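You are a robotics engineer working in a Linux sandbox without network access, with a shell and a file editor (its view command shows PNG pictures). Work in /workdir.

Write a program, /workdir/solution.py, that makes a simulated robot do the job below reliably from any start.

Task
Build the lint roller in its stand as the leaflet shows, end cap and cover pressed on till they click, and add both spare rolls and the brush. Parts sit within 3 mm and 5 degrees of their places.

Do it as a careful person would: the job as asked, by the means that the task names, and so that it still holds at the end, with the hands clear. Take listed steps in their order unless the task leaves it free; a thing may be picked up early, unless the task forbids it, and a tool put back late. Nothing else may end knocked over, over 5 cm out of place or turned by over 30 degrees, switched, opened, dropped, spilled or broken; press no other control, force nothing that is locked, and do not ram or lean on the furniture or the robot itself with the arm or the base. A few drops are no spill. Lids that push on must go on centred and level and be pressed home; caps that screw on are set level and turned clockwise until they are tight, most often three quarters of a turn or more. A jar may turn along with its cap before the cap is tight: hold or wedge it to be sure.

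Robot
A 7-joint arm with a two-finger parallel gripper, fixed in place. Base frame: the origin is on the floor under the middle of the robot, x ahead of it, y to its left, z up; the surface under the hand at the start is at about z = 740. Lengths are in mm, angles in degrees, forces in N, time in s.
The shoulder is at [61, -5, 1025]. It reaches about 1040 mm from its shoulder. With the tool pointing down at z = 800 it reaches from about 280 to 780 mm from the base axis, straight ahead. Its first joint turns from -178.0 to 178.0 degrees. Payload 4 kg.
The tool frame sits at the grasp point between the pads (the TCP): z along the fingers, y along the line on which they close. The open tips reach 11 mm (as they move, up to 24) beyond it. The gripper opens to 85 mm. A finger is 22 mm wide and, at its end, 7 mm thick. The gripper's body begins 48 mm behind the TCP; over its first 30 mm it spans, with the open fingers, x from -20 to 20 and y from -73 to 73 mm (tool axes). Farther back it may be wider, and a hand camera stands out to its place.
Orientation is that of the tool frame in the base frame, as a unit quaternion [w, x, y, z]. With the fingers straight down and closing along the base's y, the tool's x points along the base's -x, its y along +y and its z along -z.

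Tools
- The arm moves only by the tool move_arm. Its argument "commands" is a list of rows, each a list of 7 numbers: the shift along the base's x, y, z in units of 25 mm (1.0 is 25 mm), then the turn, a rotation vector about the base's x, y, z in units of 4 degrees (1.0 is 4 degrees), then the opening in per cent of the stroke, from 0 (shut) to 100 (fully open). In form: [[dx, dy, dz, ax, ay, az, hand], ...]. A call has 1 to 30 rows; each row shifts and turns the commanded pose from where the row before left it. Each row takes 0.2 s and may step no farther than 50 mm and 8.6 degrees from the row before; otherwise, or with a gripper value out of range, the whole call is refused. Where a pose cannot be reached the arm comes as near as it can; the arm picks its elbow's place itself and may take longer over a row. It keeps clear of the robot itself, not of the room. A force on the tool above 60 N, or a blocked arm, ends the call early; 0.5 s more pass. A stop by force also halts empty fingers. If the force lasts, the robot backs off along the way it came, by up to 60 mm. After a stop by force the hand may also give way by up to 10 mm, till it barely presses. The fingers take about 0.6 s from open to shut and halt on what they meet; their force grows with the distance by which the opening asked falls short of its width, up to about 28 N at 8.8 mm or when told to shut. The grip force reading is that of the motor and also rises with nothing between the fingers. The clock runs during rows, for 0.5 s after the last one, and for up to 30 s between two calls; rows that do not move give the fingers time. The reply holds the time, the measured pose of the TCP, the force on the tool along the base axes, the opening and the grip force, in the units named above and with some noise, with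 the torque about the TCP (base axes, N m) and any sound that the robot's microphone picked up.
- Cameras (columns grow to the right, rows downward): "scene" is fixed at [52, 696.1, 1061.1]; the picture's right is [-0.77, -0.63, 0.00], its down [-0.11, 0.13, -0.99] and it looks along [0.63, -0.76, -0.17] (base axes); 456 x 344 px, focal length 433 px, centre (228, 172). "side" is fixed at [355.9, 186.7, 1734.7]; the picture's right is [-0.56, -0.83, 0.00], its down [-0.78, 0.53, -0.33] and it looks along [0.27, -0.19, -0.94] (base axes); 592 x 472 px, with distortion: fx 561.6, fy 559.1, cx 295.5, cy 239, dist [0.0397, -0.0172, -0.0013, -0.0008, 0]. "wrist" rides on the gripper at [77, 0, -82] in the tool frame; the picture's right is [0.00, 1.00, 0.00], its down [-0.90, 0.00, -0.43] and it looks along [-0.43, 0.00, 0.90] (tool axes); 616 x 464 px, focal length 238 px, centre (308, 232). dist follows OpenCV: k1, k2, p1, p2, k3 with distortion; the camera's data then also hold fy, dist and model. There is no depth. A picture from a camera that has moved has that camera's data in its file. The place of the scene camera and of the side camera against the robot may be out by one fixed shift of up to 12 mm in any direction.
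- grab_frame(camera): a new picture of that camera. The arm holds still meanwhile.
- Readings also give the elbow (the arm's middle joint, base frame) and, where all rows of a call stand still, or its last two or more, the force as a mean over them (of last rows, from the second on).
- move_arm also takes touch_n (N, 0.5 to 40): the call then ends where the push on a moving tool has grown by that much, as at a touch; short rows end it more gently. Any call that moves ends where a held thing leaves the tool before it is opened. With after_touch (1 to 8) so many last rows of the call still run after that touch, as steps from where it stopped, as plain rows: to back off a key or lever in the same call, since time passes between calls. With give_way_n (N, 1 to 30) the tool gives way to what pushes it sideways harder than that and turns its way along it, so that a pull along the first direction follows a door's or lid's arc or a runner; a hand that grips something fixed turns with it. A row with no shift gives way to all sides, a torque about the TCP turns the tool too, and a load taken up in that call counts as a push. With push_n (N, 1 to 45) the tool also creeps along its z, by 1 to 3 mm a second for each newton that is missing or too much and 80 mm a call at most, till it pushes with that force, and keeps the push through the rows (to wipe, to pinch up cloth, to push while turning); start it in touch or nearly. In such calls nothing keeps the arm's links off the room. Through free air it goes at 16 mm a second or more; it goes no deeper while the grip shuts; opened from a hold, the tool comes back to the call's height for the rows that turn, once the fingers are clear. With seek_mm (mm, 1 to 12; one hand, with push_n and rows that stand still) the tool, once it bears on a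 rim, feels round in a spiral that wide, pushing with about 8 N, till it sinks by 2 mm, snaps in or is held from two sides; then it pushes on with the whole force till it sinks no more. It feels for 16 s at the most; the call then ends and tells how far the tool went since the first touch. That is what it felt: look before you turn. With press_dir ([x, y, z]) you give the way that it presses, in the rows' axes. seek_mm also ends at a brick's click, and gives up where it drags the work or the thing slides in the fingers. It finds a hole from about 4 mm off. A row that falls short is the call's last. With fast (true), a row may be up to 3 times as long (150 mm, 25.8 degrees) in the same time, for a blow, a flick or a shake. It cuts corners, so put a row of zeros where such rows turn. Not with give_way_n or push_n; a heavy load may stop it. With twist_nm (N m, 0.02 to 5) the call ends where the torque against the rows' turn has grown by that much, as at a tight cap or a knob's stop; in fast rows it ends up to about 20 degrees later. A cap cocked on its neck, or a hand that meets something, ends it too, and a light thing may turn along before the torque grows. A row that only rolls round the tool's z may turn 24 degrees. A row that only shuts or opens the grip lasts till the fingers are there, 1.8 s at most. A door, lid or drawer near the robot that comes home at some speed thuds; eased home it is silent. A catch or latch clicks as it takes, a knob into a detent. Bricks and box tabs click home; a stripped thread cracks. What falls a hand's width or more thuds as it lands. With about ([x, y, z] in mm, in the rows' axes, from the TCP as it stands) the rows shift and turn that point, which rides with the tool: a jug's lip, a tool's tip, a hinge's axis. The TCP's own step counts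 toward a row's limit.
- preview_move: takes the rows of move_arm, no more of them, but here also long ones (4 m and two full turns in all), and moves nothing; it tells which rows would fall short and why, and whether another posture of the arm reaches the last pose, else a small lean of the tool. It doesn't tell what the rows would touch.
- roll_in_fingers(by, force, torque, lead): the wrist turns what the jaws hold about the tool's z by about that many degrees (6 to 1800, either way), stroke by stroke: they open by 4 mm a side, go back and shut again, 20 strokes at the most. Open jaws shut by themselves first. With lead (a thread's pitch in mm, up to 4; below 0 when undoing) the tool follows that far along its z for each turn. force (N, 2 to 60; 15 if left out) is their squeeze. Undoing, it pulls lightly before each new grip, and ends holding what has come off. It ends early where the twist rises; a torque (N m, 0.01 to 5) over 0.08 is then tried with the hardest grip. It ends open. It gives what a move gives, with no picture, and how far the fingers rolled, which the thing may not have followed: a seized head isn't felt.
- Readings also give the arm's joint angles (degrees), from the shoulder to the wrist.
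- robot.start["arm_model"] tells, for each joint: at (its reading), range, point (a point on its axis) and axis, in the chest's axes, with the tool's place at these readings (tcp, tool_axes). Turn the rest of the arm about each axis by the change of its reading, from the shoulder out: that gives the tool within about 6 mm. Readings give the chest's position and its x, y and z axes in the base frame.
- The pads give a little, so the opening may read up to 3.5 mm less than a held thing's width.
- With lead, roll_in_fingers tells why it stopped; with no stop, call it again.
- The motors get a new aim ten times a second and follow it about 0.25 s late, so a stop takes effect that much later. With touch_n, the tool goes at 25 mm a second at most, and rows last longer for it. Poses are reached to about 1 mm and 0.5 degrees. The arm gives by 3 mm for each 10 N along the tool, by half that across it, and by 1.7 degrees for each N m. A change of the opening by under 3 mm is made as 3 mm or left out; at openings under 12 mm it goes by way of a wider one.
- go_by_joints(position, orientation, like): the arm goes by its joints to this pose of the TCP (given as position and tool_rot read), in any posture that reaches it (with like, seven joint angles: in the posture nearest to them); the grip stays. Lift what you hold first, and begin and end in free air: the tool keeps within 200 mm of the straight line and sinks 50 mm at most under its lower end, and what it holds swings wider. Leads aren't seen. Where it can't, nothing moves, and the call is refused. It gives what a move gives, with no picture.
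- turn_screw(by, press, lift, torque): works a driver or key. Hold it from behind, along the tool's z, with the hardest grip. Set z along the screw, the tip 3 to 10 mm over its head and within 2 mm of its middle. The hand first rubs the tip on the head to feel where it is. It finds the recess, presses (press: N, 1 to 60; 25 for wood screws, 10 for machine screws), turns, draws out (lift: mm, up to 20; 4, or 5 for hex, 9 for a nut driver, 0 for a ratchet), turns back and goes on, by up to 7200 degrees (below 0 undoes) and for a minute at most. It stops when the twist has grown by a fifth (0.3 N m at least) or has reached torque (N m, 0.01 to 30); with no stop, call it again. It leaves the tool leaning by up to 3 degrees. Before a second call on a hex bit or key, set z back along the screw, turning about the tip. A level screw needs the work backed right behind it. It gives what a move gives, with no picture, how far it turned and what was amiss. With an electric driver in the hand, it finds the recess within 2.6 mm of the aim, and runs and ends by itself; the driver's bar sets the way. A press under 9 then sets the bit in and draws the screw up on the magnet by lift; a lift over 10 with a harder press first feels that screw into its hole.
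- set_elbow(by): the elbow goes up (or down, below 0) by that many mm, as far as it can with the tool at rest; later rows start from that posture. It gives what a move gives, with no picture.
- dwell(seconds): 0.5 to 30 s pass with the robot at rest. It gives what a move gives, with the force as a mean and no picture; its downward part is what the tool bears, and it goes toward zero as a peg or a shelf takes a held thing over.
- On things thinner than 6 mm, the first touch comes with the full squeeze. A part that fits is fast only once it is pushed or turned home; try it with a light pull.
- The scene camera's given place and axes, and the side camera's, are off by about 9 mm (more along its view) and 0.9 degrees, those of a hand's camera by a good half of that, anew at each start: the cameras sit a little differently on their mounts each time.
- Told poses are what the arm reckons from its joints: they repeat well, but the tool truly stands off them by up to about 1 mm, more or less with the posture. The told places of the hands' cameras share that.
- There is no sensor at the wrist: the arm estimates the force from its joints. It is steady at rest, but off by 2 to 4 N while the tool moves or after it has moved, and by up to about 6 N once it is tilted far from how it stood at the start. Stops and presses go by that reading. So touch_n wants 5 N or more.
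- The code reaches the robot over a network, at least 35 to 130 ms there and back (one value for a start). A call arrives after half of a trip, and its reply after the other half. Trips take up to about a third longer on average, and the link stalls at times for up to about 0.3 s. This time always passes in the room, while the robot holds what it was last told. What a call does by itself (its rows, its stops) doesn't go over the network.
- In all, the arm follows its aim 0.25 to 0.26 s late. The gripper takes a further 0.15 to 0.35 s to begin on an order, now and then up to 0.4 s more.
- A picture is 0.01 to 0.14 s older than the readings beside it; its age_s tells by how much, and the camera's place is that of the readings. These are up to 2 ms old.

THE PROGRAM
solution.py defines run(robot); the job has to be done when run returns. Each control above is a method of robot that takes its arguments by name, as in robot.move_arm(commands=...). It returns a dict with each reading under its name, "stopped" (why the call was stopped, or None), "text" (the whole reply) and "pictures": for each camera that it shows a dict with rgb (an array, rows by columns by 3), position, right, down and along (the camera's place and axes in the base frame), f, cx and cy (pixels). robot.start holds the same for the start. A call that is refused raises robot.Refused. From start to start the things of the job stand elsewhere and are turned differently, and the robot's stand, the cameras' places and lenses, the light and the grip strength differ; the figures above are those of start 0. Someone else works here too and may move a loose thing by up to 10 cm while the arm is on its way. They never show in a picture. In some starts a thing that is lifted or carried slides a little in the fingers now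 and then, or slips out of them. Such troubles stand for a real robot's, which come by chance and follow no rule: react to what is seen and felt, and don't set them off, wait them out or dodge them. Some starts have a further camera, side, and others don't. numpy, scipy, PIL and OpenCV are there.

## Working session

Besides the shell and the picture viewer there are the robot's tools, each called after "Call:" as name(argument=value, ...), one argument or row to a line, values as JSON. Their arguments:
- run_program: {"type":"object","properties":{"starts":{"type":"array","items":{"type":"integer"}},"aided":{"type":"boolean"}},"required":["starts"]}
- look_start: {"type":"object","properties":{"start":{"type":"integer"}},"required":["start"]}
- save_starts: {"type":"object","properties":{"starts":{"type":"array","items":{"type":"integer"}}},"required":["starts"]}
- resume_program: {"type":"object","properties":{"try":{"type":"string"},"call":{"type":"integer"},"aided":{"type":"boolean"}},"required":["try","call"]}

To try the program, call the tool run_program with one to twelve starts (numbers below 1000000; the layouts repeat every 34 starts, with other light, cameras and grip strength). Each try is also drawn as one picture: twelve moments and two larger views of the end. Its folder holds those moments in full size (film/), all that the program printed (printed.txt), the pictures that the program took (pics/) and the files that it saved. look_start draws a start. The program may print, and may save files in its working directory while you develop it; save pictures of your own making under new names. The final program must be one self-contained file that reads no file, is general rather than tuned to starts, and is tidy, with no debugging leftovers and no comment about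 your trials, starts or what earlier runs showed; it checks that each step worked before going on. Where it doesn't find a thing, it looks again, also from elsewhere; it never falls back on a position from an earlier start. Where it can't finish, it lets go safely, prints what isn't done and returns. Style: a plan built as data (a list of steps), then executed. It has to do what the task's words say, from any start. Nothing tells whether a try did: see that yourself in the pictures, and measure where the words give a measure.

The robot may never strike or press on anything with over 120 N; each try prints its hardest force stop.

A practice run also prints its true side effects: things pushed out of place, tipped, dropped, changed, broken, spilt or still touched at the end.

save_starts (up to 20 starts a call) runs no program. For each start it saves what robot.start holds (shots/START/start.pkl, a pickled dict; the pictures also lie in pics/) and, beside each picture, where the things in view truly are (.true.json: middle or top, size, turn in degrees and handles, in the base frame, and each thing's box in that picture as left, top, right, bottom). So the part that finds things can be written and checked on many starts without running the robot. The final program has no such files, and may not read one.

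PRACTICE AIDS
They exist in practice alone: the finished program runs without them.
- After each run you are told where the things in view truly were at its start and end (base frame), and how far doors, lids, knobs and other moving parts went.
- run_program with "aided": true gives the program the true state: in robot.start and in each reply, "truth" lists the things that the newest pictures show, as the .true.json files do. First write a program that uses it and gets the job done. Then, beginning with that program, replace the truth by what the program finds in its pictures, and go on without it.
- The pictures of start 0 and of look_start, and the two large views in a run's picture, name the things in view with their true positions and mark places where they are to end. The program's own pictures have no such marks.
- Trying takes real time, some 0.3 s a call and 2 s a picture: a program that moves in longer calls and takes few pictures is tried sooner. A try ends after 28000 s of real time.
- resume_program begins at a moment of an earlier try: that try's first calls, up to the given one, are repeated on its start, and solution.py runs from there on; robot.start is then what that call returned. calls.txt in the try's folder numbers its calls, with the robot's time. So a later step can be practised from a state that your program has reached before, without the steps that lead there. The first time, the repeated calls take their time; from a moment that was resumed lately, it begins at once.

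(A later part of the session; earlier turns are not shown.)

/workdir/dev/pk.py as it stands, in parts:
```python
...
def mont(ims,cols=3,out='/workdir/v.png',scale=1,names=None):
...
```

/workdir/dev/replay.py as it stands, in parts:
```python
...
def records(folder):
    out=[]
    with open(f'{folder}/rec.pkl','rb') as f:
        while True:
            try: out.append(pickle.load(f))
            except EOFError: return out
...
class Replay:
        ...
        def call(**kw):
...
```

```bash
cd /workdir; cut -c1-230 runs/015_start17/log.txt
```

```text
 30   build True [-0.01  0.    0.08] [-0.  0. -0.] m 5.74 1.00 0.86
 30 survey 13 level 739.9 0 [('stand', [625.0, -109.0], 0), ('leaflet', [872.0, -113.0], 29), ('handle', [626.0, 238.0], 0), ('roll', [730.0, -322.0], 0), ('roll', [600.0, -350.0], 0), ('roll', [518.0, -204.0], 0), ('spool', [541.
 34   measure handle [-0.01 -0.34 -0.  ] [0. 0. 0.] m 1.00 0.87 0.99 est-true [-0.23 -0.35 -0.64] tilt 0/0.0
 40   measure handle [-0.07  0.18 -0.  ] [-0.  0.  0.] m 0.96 0.98 0.94 est-true [-0.3  -0.17 -0.64] tilt 0/0.0
 42 picked handle cost 2 tilt 10 op 12.1 [20. 39. -4. 70.  1. 61.  7.]
 45   load handle [ 0.58 -0.02 -0.05] [ 0.   -0.08  0.  ] m 0.94 0.96 0.63 -> m 0.93 0.96 0.93 est-true [ 0.72 -0.49 -0.7 ] tilt 0/0.2
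 45   build True [ 0.09 -0.27  0.  ] [-0.    0.   -0.07] m 0.84 0.98 0.85
 49 slid handle True [ 0.74 -0.08  0.06] [-0.19  0.1   0.04] F [-1.2  1.1  3.8]  clicks 0 [-3. 35. -1. 88.  0. 47.  4.]
 52   build True [-0.18  0.02 -0.  ] [-0.    0.   -0.09] m 1.00 0.79 0.78
 52   confirm handle True m 1.00 0.98 0.99 est-true [ 0.17 -0.03 -0.53] tilt 0/0.1
 52   build True [-0.09  0.    0.  ] [-0.    0.    0.09] m 0.80 0.98 0.94 tip [0.09 0.   0.  ] off [0.32 0.41 0.02] m 1.00 0.98 0.99
 52 == step 0 True 80s
 55   measure spool [ 0.23 -0.47 -0.  ] [-0.  0. -0.] m 1.00 1.00 0.88 est-true [ 0.02  0.1  -0.49] tilt 0/0.0
 61   measure spool [0.17 0.06 0.  ] [-0. -0.  0.] m 1.00 0.97 0.88 est-true [ 0.19  0.16 -0.49] tilt 0/0.0
 63 picked spool cost 3 tilt 10 op 29.5 [ -3.  28.   4. 105.  -1.  37.  -8.]
 67   load spool [ 0.1   0.   -0.03] [-0.    0.57 -0.  ] m 0.90 0.97 0.75 -> m 0.90 0.96 0.87 est-true [-0.48 -0.24 -0.79] tilt 0/0.6
 67   build True [ 0.35  0.15 -0.  ] [-0.    0.   -0.08] m 0.79 0.98 0.91 tip [ 0.26  0.17 -0.  ] off [0.29 0.19 0.02] m 0.82 0.97 1.00
 69 slid spool True [0.54 0.12 0.24] [ 0.02 -0.09 -0.08] F [0.1 0.3 2.5]  clicks 0 [-2. 35. -1. 86. -0. 50.  4.]
 72   build True [ 0.03  0.09 -0.  ] [-0.    0.    0.03] m 0.79 0.98 0.89 tip [-0.02  0.34 -0.  ] off [0.05 0.21 0.02] m 1.00 0.24 0.69
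 72   confirm spool True m 0.86 0.95 0.92 est-true [ 0.5   0.35 -0.39] tilt 0/0.1
 72   build True [ 0. -0. -0.] [-0.  0. -0.] m 0.79 0.98 0.89 tip [ 0.17 -0.14 -0.  ] off [0.2  0.36 0.02] m 0.32 0.70 0.90
 72 == step 1 True 34s
 76   measure roll [ 0.06 -0.03 -0.  ] [ 0.  0. -0.] m 1.00 0.88 0.96 est-true [-0.    0.01 -0.49] tilt 0/0.0
 82 measure TROUBLE the roll is not where it was
 82 pick TROUBLE the roll is not where it was
 82 build_in TROUBLE the roll is not where it was
112   build True [-0.18 -0.18  0.05] [-0.   -0.    0.08] m 5.13 0.98 0.83 tip [-0.38 -0.15  0.05] off [0.16 0.3  0.02] m 2.46 0.89 0.87
112   confirm roll False m 4.00 0.04 0.26 
112 survey 13 level 739.9 2 [('stand', [625.0, -109.0], 0), ('leaflet', [870.0, -104.0], 29), ('roll', [600.0, -350.0], 0), ('roll', [730.0, -322.0], 0), ('roll', [515.0, -267.0], 90), ('brush', [498.0, -385.0], 0), ('cap', [745.0
116   measure roll [ 0.2   0.18 -0.  ] [0. 0. 0.] m 1.00 1.00 0.99 est-true [-0.16  0.08 -0.49] tilt 0/0.0
122   measure roll [0.06 0.17 0.  ] [-0. -0. -0.] m 1.00 0.98 0.97 est-true [-0.1   0.25 -0.48] tilt 0/0.0
124 picked roll cost 2 tilt 10 op 40.9 [-33.  46.   0.  68.  -1.  55.   4.]
127   load roll [-6.    0.   -4.21] [ 0.   -5.49  0.  ] m 0.83 0.92 0.44 -> m 0.82 0.95 0.57 est-true [-2.53 -0.62  3.51] tilt 0/5.5
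127   build True [-0.05  0.09 -0.  ] [-0.    0.    0.02] m 0.79 0.98 0.89 tip [ 0.88 -0.01 -0.01] off [0.29 1.27 0.02] m 0.20 0.62 0.95
132   FEEL [-3.7  0.6 -8.5] [-0.23 -0.35  0.08] stopped in row 3: it sank and bears again, or is held from two sides; the commanded pose is now the measured one
134   FEEL [ -5.    2.2 -77.4] [-0.66 -0.37 -0.2 ] 
134 slid roll True [-8.22  2.9  -1.92] [-1.18 -0.89  0.33] F [ 0.1 -3.9  2.5]  clicks 0 [-2. 32. -1. 96.  1. 37.  3.]
137   build True [-0.07 -0.39  0.01] [-0.    0.    0.11] m 0.81 0.97 0.87 tip [-1.34  0.05  0.01] off [-0.19  0.2   0.02] m 0.39 0.72 0.79
137   confirm roll True m 0.76 0.89 0.97 est-true [ 0.86  0.03 -0.33] tilt 0/0.1
137   build True [ 0.02 -0.    0.01] [-0.    0.   -0.02] m 0.78 0.98 0.88 tip [-0.31  0.01  0.01] off [-0.21 -0.16  0.02] m 0.34 0.85 0.92
137 == step 2 True 184s
141   measure cap [-0.2   0.33 -0.  ] [-0. -0. -0.] m 1.00 1.00 0.96 est-true [-0.15  0.27 -0.44] tilt 0/0.0
147   measure cap [ 0.77 -0.27  0.  ] [-0. -0.  0.] m 1.00 1.00 0.80 est-true [ 0.61 -0.   -0.44] tilt 0/0.0
149 picked cap cost 20 tilt 10 op 37.6 [-11.  56.   2.  54.  -2.  60.  -2.]
152   load cap [-2.15 -0.02  1.48] [0.   1.85 0.  ] m 0.94 0.90 0.26 -> m 1.00 0.90 0.86 est-true [-0.1  -0.34 -2.02] tilt 1/2.1
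152   build True [ 0.2 -0.1 -0. ] [-0.    0.   -0.16] m 0.78 0.98 0.88 tip [-0.25  0.13 -0.  ] off [-0.45 -0.86  0.02] m 0.08 0.63 1.00
156 slid cap True [ 0.29  0.06 -0.54] [-0.08 -0.52  0.16] F [-1.1  0.4  5.2]  clicks 0 [-3. 32. -3. 82.  1. 57.  3.]
159   build True [ 0.    0.36 -0.  ] [-0.   0.   0.1] m 0.78 0.99 0.92 tip [-0.22  0.33 -0.  ] off [-0.43 -0.91  0.02] m 0.24 0.84 0.75
159   confirm cap True m 1.00 1.00 0.55 est-true [-0.84  0.59 -1.28] tilt 0/0.4
159   build True [-0. -0. -0.] [-0.  0. -0.] m 0.78 0.99 0.92 tip [ 0.91 -0.35  0.  ] off [-0.05 -0.02  0.02] m 0.08 0.54 1.00
173 pressed cap
173 == step 3 True 50s
177   measure cover [ 0.23 -1.32 -0.  ] [ 0.   -0.   -0.34] m 1.00 0.98 0.76 est-true [-0.59 -1.03  0.03] tilt 90/90.0
183   measure cover [0.39 1.03 0.  ] [-0.    0.   -0.05] m 1.00 0.75 0.79 est-true [-0.24  0.02  0.04] tilt 90/90.0
185 picked cover cost 17 tilt 28 op 54.4 [ -6.  33.   1. 114. -53.  35. -65.]
192   load cover [-0.63  0.    0.  ] [0.   0.05 0.  ] m 0.89 0.60 0.47 -> m 0.89 0.60 0.63 est-true [-0.02 -0.23 -1.22] tilt 0/0.2
192   build True [-0.66 -0.53  0.01] [-0.   -0.    0.04] m 0.36 0.78 0.83 tip [-0.37 -0.16  0.01] off [-0.41  0.34  0.02] m 0.07 0.50 0.85
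196 slid cover True [0.49 0.22 0.86] [ 0.2  -0.1  -0.19] F [1.4 3.5 1.3] stopped in row 28: the force on the tool changed b clicks 1 [ 24.  37.   6. 128. -55. -49.  12.]
199   build True [ 0.85 -0.12  0.01] [-0.   -0.   -0.11] m 0.64 0.97 0.82 tip [ 0.67 -0.35  0.01] off [-0.17 -0.03  0.02] m 0.11 0.00 0.79
199   confirm cover True m 0.66 0.19 0.85 est-true [ 0.36 -0.31 -1.17] tilt 0/0.1
199   build True [0.01 0.03 0.01] [-0.   -0.   -0.01] m 0.64 0.97 0.82 tip [ 0.11 -0.24  0.01] off [0.1  0.04 0.02] m 0.11 0.00 0.81
216 pressed cover
216 == step 4 True 75s
219   measure roll [-0.33  0.29 -0.  ] [-0. -0. -0.] m 1.00 0.99 0.98 est-true [-0.7  -0.29 -0.49] tilt 0/0.0
225   measure roll [ 0.17 -0.2   0.  ] [ 0.  0. -0.] m 1.00 0.99 0.96 est-true [-0.54 -0.49 -0.49] tilt 0/0.0
227 picked roll cost 6 tilt 40 op 40.9 [-55.  59. -37.  67.  -2.  35.  57.]
230   load roll [-0.63  0.02  0.99] [-0.   -0.26 -0.  ] m 0.85 0.78 0.57 -> m 0.85 0.77 0.73 est-true [-0.63 -0.55 -1.31] tilt 1/0.2
230   build True [-0.53  0.3   0.02] [0.   0.   0.11] m 0.39 0.99 0.87 tip [0.06 0.33 0.02] off [0.09 0.81 0.02] m 0.11 0.00 0.79
235   FEEL [-2.7 -0.5 -5.8] [-0.05 -1.28 -2.88] 
237   FEEL [  3.3  -2.4 -34. ] [ 2.27  1.39 -0.5 ] 
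237 slid roll True [ 0.25 -1.39 -3.25] [ 2.09  0.17 -3.31] F [-2.2  1.5  7.1]  clicks 2 [-46.  71. -47.  60.   4.  74. 107.]
240   build True [-0.19 -0.01  0.01] [-0.    0.   -0.02] m 0.76 0.86 0.84 tip [-0.22 -0.27  0.01] off [0.35 0.74 0.02] m 0.21 0.01 0.81
240   confirm roll True m 0.95 0.83 0.91 est-true [-0.61 -1.08 -2.29] tilt 0/0.0
240   build True [-0.   -0.02  0.01] [-0.  0. -0.] m 0.70 0.92 0.88 tip [ 0.   -0.02  0.01] off [0.35 0.74 0.02] m 0.21 0.01 0.80
240 == step 5 True 104s
244   measure roll [-0.51  0.7  -0.  ] [ 0.   -0.   -0.26] m 1.00 1.00 0.91 est-true [-0.42  0.37 -0.08] tilt 90/90.0
250   measure roll [ 0.24 -0.11 -0.  ] [-0.    0.   -0.05] m 1.00 0.94 0.88 est-true [-0.14  0.26 -0.08] tilt 90/90.0
252 picked roll cost 27 tilt 28 op 40.9 [-14.  40.  -4.  98.  43.  47.  64.]
256   load roll [ 2.81 -0.03 17.56] [ 0.   10.13 -0.  ] m 0.87 0.73 0.33 -> m 0.90 0.97 0.67 est-true [ 2.24  8.23 -6.11] tilt 0/10.1
256   build True [0.08 0.06 0.01] [0.   0.   0.01] m 0.28 0.91 0.65 tip [-0.03  0.44  0.01] off [-0.03  0.67  0.02] m 0.34 0.60 0.85
261   FEEL [-1.4  5.5 -5.6] [ 0.2  -0.88  1.04] stopped in row 3: it sank and bears again, or is held from two sides; the commanded pose is now the measured one
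263   FEEL [  2.1  -2.  -38.7] [1.16 1.58 1.38] stopped in row 3: it sank and bears again, or is held from two sides; the commanded pose is now the measured one
263 slid roll True [ 1.48  3.71 -7.42] [0.93 0.22 2.82] F [-3.7  1.6  2.3] stopped in row 3: it sank and bears again, or is h clicks 2 [-54.  78. -51.  52.   0.  80. 108.]
266   build True [-0.47 -0.21  0.01] [-0.    0.   -0.06] m 0.75 0.81 0.81 tip [-0.39 -0.29  0.01] off [0.05 0.65 0.02] m 0.33 0.61 0.70
266   confirm roll True m 0.93 0.92 0.85 est-true [-0.53 -0.2  -2.26] tilt 0/0.0
266   build True [-0.01 -0.01  0.02] [-0.    0.    0.01] m 0.66 0.90 0.92 tip [ 0.   -0.04  0.02] off [0.09 0.67 0.02] m 0.33 0.61 0.70
266 == step 6 True 87s
270   measure brush [-0.28  0.63 -0.  ] [-0.    0.    0.81] m 1.00 0.95 0.95 est-true [-0.76  0.33 -0.89] tilt 0/0.0
276   measure brush [-0.17 -0.05 -0.  ] [ 0.    0.   -0.23] m 1.00 0.83 0.82 est-true [-0.93  0.28 -0.89] tilt 0/0.0
278 picked brush cost 5 tilt 10 op 22.0 [-60.  47. -28.  66.  11.  71.  88.]
281   load brush [ 0.  0. -0.] [0. 0. 0.] m 0.83 1.00 0.72 -> m 0.83 1.00 0.72 est-true [-0.34  0.04  0.29] tilt 0/0.1
281   build True [0.03 0.48 0.02] [-0.   0.  -0.1] m 0.53 0.74 0.95 tip [0.2  0.49 0.02] off [0.09 0.67 0.02] m 0.00 0.00 0.00
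285 slid brush True [ 0.12 -0.26  0.43] [-0.01 -0.1   0.03] F [0.5 1.7 4.2]  clicks 2 [-27.  54.  -5.  58.  -5.  72. 118.]
288   build True [-0.04 -0.11  0.01] [0.   0.   0.03] m 0.78 0.73 0.77 tip [0.12 0.24 0.01] off [-0.26  0.89  0.02] m 0.15 0.10 0.78
288   confirm brush True m 1.00 0.93 0.88 est-true [-0.35 -0.09 -0.61] tilt 0/0.0
288   build True [-0.02  0.05  0.01] [ 0.    0.   -0.02] m 0.71 0.76 0.86 tip [0.16 0.01 0.  ] off [-0.21  1.03  0.02] m 0.15 0.10 0.78
288 == step 7 True 28s
```

```bash
cd /workdir; cut -c1-230 runs/015_start12/log.txt | head -60
```

```text
 29   build True [-0.01 -0.    0.03] [ 0. -0. -0.] m 6.00 1.00 0.80
 29 survey 13 level 740.0 0 [('stand', [630.0, -157.0], 0), ('leaflet', [862.0, -165.0], 29), ('handle', [745.0, 135.0], 0), ('roll', [561.0, -426.0], 0), ('roll', [674.0, -355.0], 0), ('roll', [517.0, -318.0], 0), ('spool', [738.
 33   measure handle [ 0.1  -0.46 -0.  ] [-0. -0. -0.] m 1.00 1.00 0.87 est-true [-0.73 -0.18 -0.46] tilt 0/0.0
 39   measure handle [-0.02  0.26 -0.  ] [ 0. -0.  0.] m 0.96 1.00 0.81 est-true [-0.75  0.08 -0.46] tilt 0/0.0
 41 picked handle cost 2 tilt 10 op 11.9 [10. 52. -2. 43.  0. 75.  4.]
 44   load handle [-0.13 -0.01  0.61] [ 0.   -0.28  0.  ] m 0.93 0.98 0.75 -> m 0.94 0.98 0.94 est-true [-0.91  0.24 -0.7 ] tilt 0/0.4
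 44   build True [-0.22  0.15  0.  ] [-0.   -0.   -0.02] m 0.83 0.97 0.82
 48 slid handle True [ 0.34  0.23 -0.56] [-0.17 -0.32  0.19] F [-1.8 -0.5  2.9]  clicks 0 [-4. 36.  3. 86. -0. 47. -6.]
 51   build True [0.01 0.03 0.01] [-0.   -0.    0.03] m 1.00 0.78 0.73
 51   confirm handle True m 1.00 0.99 0.89 est-true [-0.52  0.1  -0.54] tilt 0/0.1
 51   build True [-0.04 -0.    0.01] [-0.   -0.    0.04] m 0.78 0.99 0.89 tip [0.03 0.   0.01] off [ 0.37 -0.12 -0.12] m 1.00 0.99 0.88
 51 == step 0 True 82s
 55   measure spool [0.69 0.07 0.  ] [-0. -0. -0.] m 1.00 1.00 0.91 est-true [-0.03  0.27 -0.31] tilt 0/0.0
 61   measure spool [ 0.49 -0.57  0.  ] [-0. -0.  0.] m 1.00 0.98 0.80 est-true [ 0.46 -0.3  -0.31] tilt 0/0.0
 63 picked spool cost 2 tilt 10 op 29.6 [-13.  54.   2.  52.  -1.  64.  -0.]
 66   load spool [-0.16 -0.    0.2 ] [ 0.  -0.3  0. ] m 0.89 0.96 0.72 -> m 0.89 0.96 0.84 est-true [ 0.4   0.11 -0.48] tilt 0/0.3
 66   build True [0.  0.2 0. ] [-0.   -0.   -0.04] m 0.77 0.99 0.86 tip [0.23 0.21 0.  ] off [ 0.37  0.05 -0.12] m 0.79 0.94 0.97
 71   FEEL [  1.    4.9 -32.8] [-1.21  0.24 -0.47] 
 71 slid spool True [ 1.13  4.66 -0.45] [-1.38  0.11 -0.54] F [-5.3 -6.3  9. ]  clicks 0 [-3. 36.  3. 86.  2. 49. -9.]
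 74   build True [ 0.   -0.02  0.01] [-0.    0.   -0.04] m 0.80 0.99 0.89 tip [-0.24 -0.01  0.01] off [ 0.35 -0.26 -0.12] m 1.00 0.24 0.59
 74   confirm spool True m 0.86 0.98 0.56 est-true [-0.53  1.25 -0.37] tilt 0/0.1
 74   build True [0.01 0.   0.01] [-0.   -0.   -0.01] m 0.80 0.99 0.90 tip [ 0.69 -0.06  0.01] off [ 0.43  0.39 -0.12] m 0.30 0.73 0.90
 74 == step 1 True 70s
 78   measure roll [ 0.3   0.14 -0.  ] [-0. -0.  0.] m 1.00 1.00 0.99 est-true [ 0.22 -0.14 -0.31] tilt 0/0.0
 84   measure roll [ 0.17 -0.48 -0.  ] [ 0.  0. -0.] m 1.00 0.97 0.81 est-true [ 0.39 -0.61 -0.31] tilt 0/0.0
 86 picked roll cost 2 tilt 10 op 41.2 [-39.  48.   3.  65.  -2.  57.  -4.]
 89   load roll [-6.33 -0.02  8.72] [ 0.   -0.48  0.  ] m 0.84 0.92 0.34 -> m 0.90 1.00 0.59 est-true [-4.39  0.17 -9.37] tilt 1/0.6
 89   build True [ 0.1  -0.23  0.  ] [-0.   -0.    0.12] m 0.79 0.98 0.85 tip [-0.58  0.18  0.01] off [ 0.01 -0.07 -0.12] m 0.17 0.63 0.99
 94   FEEL [-1.3 -5.  -2.6] [-0.05 -0.81  0.69] 
 96   FEEL [-4.2  1.3 -2.1] [-0.45 -0.48 -0.04] 
 97 slid roll False [-5.35 -1.61 68.04] [-0.35 -1.54  0.16] F [-0.2 -1.3 -0.1] stopped in row 3: the force on the tool changed by clicks 0 [-10.  30.  -4.  80.   1.  58.   9.]
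 99   load roll [-1.75  0.   -0.62] [-0.   -0.46 -0.  ] m 0.08 0.94 0.32 -> m 0.89 1.00 0.58 est-true [ -4.77   0.03 -13.76] tilt 3/1.4
 99   build True [-0.05 -0.07  0.01] [-0.   -0.   -0.19] m 0.79 0.98 0.80 tip [-0.8  -2.48 -0.01] off [ 2.39 -1.22 -0.14] m 0.18 0.78 0.95
104   FEEL [-2.  -2.5 -1.5] [ 0.01 -0.35 -0.  ] 
106   FEEL [ -1.5   0.2 -59.7] [ 0.79  1.16 -0.02] 
106 slid roll True [-5.14 -3.36  6.48] [0.93 0.69 0.33] F [ 1.7 -1.7  2.4]  clicks 0 [-12.  34.  -4.  84.  -1.  51.  11.]
109   build True [0.03 0.12 0.  ] [-0.   -0.   -0.01] m 0.79 0.99 0.85 tip [1.13 2.09 0.02] off [ 0.47 -0.07 -0.12] m 0.30 0.46 0.73
109   confirm roll True m 0.75 0.87 0.88 est-true [-0.24  0.01 -0.35] tilt 0/0.2
109   build True [0.01 0.02 0.  ] [-0.   -0.   -0.01] m 0.77 0.99 0.86 tip [0.04 0.14 0.  ] off [ 0.34 -0.06 -0.12] m 0.26 0.54 0.84
109 == step 2 True 204s
112   measure cap [-0.17  0.3  -0.  ] [0. 0. 0.] m 1.00 1.00 0.83 est-true [-0.26  0.46 -0.26] tilt 0/0.0
118   measure cap [ 0.65 -0.24  0.  ] [ 0. -0.  0.] m 1.00 0.87 0.69 est-true [ 0.39  0.22 -0.26] tilt 0/0.0
120 picked cap cost 16 tilt 0 op 37.7 [ 10.  32.  -2. 106.   1.  42.   2.]
123   load cap [0.46 0.04 0.85] [-0.    1.69  0.  ] m 0.94 0.71 0.45 -> m 0.94 0.72 0.88 est-true [ 0.06 -0.28 -0.81] tilt 0/1.5
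123   build True [-0.25  0.09 -0.01] [0.   0.   0.17] m 0.80 0.98 0.84 tip [-0.95  0.08 -0.01] off [ 0.32 -0.48 -0.12] m 0.08 0.59 0.79
127 slid cap True [0.78 0.63 0.78] [-0.16 -0.16 -0.15] F [ 0.7 -0.1  4.7]  clicks 0 [-5. 41.  2. 66. -2. 75. -5.]
130   build True [-0.57 -0.1   0.  ] [-0.    0.   -0.02] m 0.78 0.99 0.79 tip [-0.88  0.4   0.  ] off [-0.19 -0.8  -0.12] m 0.21 0.62 0.73
130   confirm cap True m 1.00 1.00 0.50 est-true [-1.92  0.55 -1.3 ] tilt 0/0.2
130   build True [-0.  0.  0.] [-0.    0.    0.01] m 0.78 0.99 0.78 tip [0.7  0.07 0.  ] off [-0.23 -0.09 -0.12] m 0.08 0.00 0.96
142 pressed cap
142 == step 3 True 49s
145   measure cover [-0.77 -0.47  0.  ] [-0.    0.   -0.46] m 1.00 0.83 0.74 est-true [-0.65 -1.    0.2 ] tilt 90/90.0
151   measure cover [ 0.64 -0.4   0.  ] [-0.    0.    0.62] m 0.97 0.63 0.63 est-true [-0.56 -1.23  0.2 ] tilt 90/90.0
153 picked cover cost 13 tilt 15 op 54.5 [22. 53. -6. 64. 16. 74. 40.]
157   load cover [-0.  0.  0.] [-0. -0. -0.] m 0.87 0.62 0.53 -> m 0.87 0.62 0.53 est-true [-0.06  0.43 -0.42] tilt 1/0.4
157   build False [0. 0. 0.] [0. 0. 0.] m 0.01 0.06 0.00 tip [0. 0. 0.] off [-0.23 -0.09 -0.12] m 0.00 0.00 0.00
157 insert TROUBLE the stand is not where it was
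157 build_in TROUBLE the stand is not where it was
162   load cover [0. 0. 0.] [0. 0. 0.] m 0.87 0.57 0.55 -> m 0.87 0.57 0.55 est-true [-0.35 -1.68  0.35] tilt 91/90.1
166 set down
```

```bash
cd /workdir/dev; cat > show.py <<'E'
from replay import *
# show.py folder cols scale call...
recs=[r for r in records('/workdir/runs/'+sys.argv[1]) if 'refused' not in r[2]]; ims=[]; names=[]
for n in map(int,sys.argv[4:]):
    name,kw,r=recs[n]
    if name!='grab_frame':
        print(n,name,{k:(v if k!='commands' else (len(v),np.round(v[0],2))) for k,v in kw.items()},r['position'],r['wrist_force'],r['opening'],r['stopped'],r.get('heard')); continue
    im=cv2.imdecode(r['pictures']['wrist']['rgb'],1); ims.append((255*(im/255.)**.7).astype(np.uint8)); names.append(n)
if ims: mont(ims,int(sys.argv[2]),scale=float(sys.argv[3]),names=names)
E
python3 show.py 015_start17 3 1 75 76 77 78 79 80 81 82 122 127 230 256; python3 - <<'E'
from replay import *
recs=[r for r in records('/workdir/runs/015_start17') if 'refused' not in r[2]]
for n in (72,76,82): print(n,[(t['centre'],t.get('tilt')) for t in recs[n][2]['truth'] if t['name']=='sticky roll'])
E
```

```text
75 move_arm {'commands': (1, array([ 0.  ,  0.  ,  0.  ,  0.  ,  0.  ,  0.  , 75.06]))} [509.1, -198.4, 928.9] [-0.3, 1.5, 0.2] 63.5 None None
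77 move_arm {'commands': (5, array([ 0.06, -0.04, -0.83, -0.01,  0.01, -0.01, 75.06]))} [516.2, -203.4, 826.9] [-0.4, 0.5, -1.5] 63.5 None None
78 move_arm {'commands': (5, array([ 0.01, -0.  , -0.14,  0.  , -0.01,  0.  , 75.06])), 'touch_n': 8} [517.9, -204.2, 807.7] [0.0, 1.3, -0.2] 63.5 None None
79 move_arm {'commands': (1, array([-0.01,  0.01,  0.08,  0.  , -0.04,  0.01, 75.06]))} [517.8, -204.1, 810.1] [0.2, 1.6, -2.5] 63.5 None None
80 move_arm {'commands': (1, array([-0.  ,  0.01, -0.02,  0.  , -0.04,  0.01, 75.06]))} [517.6, -203.0, 809.8] [1.0, -1.2, 1.1] 63.5 None None
81 move_arm {'commands': (1, array([ 0.  , -0.03, -0.  ,  0.  , -0.04,  0.01, 75.06]))} [517.3, -203.3, 809.7] [-0.2, 0.9, 1.1] 63.5 None None
72 [([730.0, -321.0, 780.0], 0), ([600.0, -350.0, 780.0], 0), ([518.0, -204.0, 780.0], 0)]
76 [([730.0, -321.0, 780.0], 0), ([600.0, -350.0, 780.0], 0), ([518.0, -204.0, 780.0], 0)]
82 [([730.0, -321.0, 780.0], 0), ([600.0, -350.0, 780.0], 0), ([515.0, -267.0, 763.0], 90)]
```

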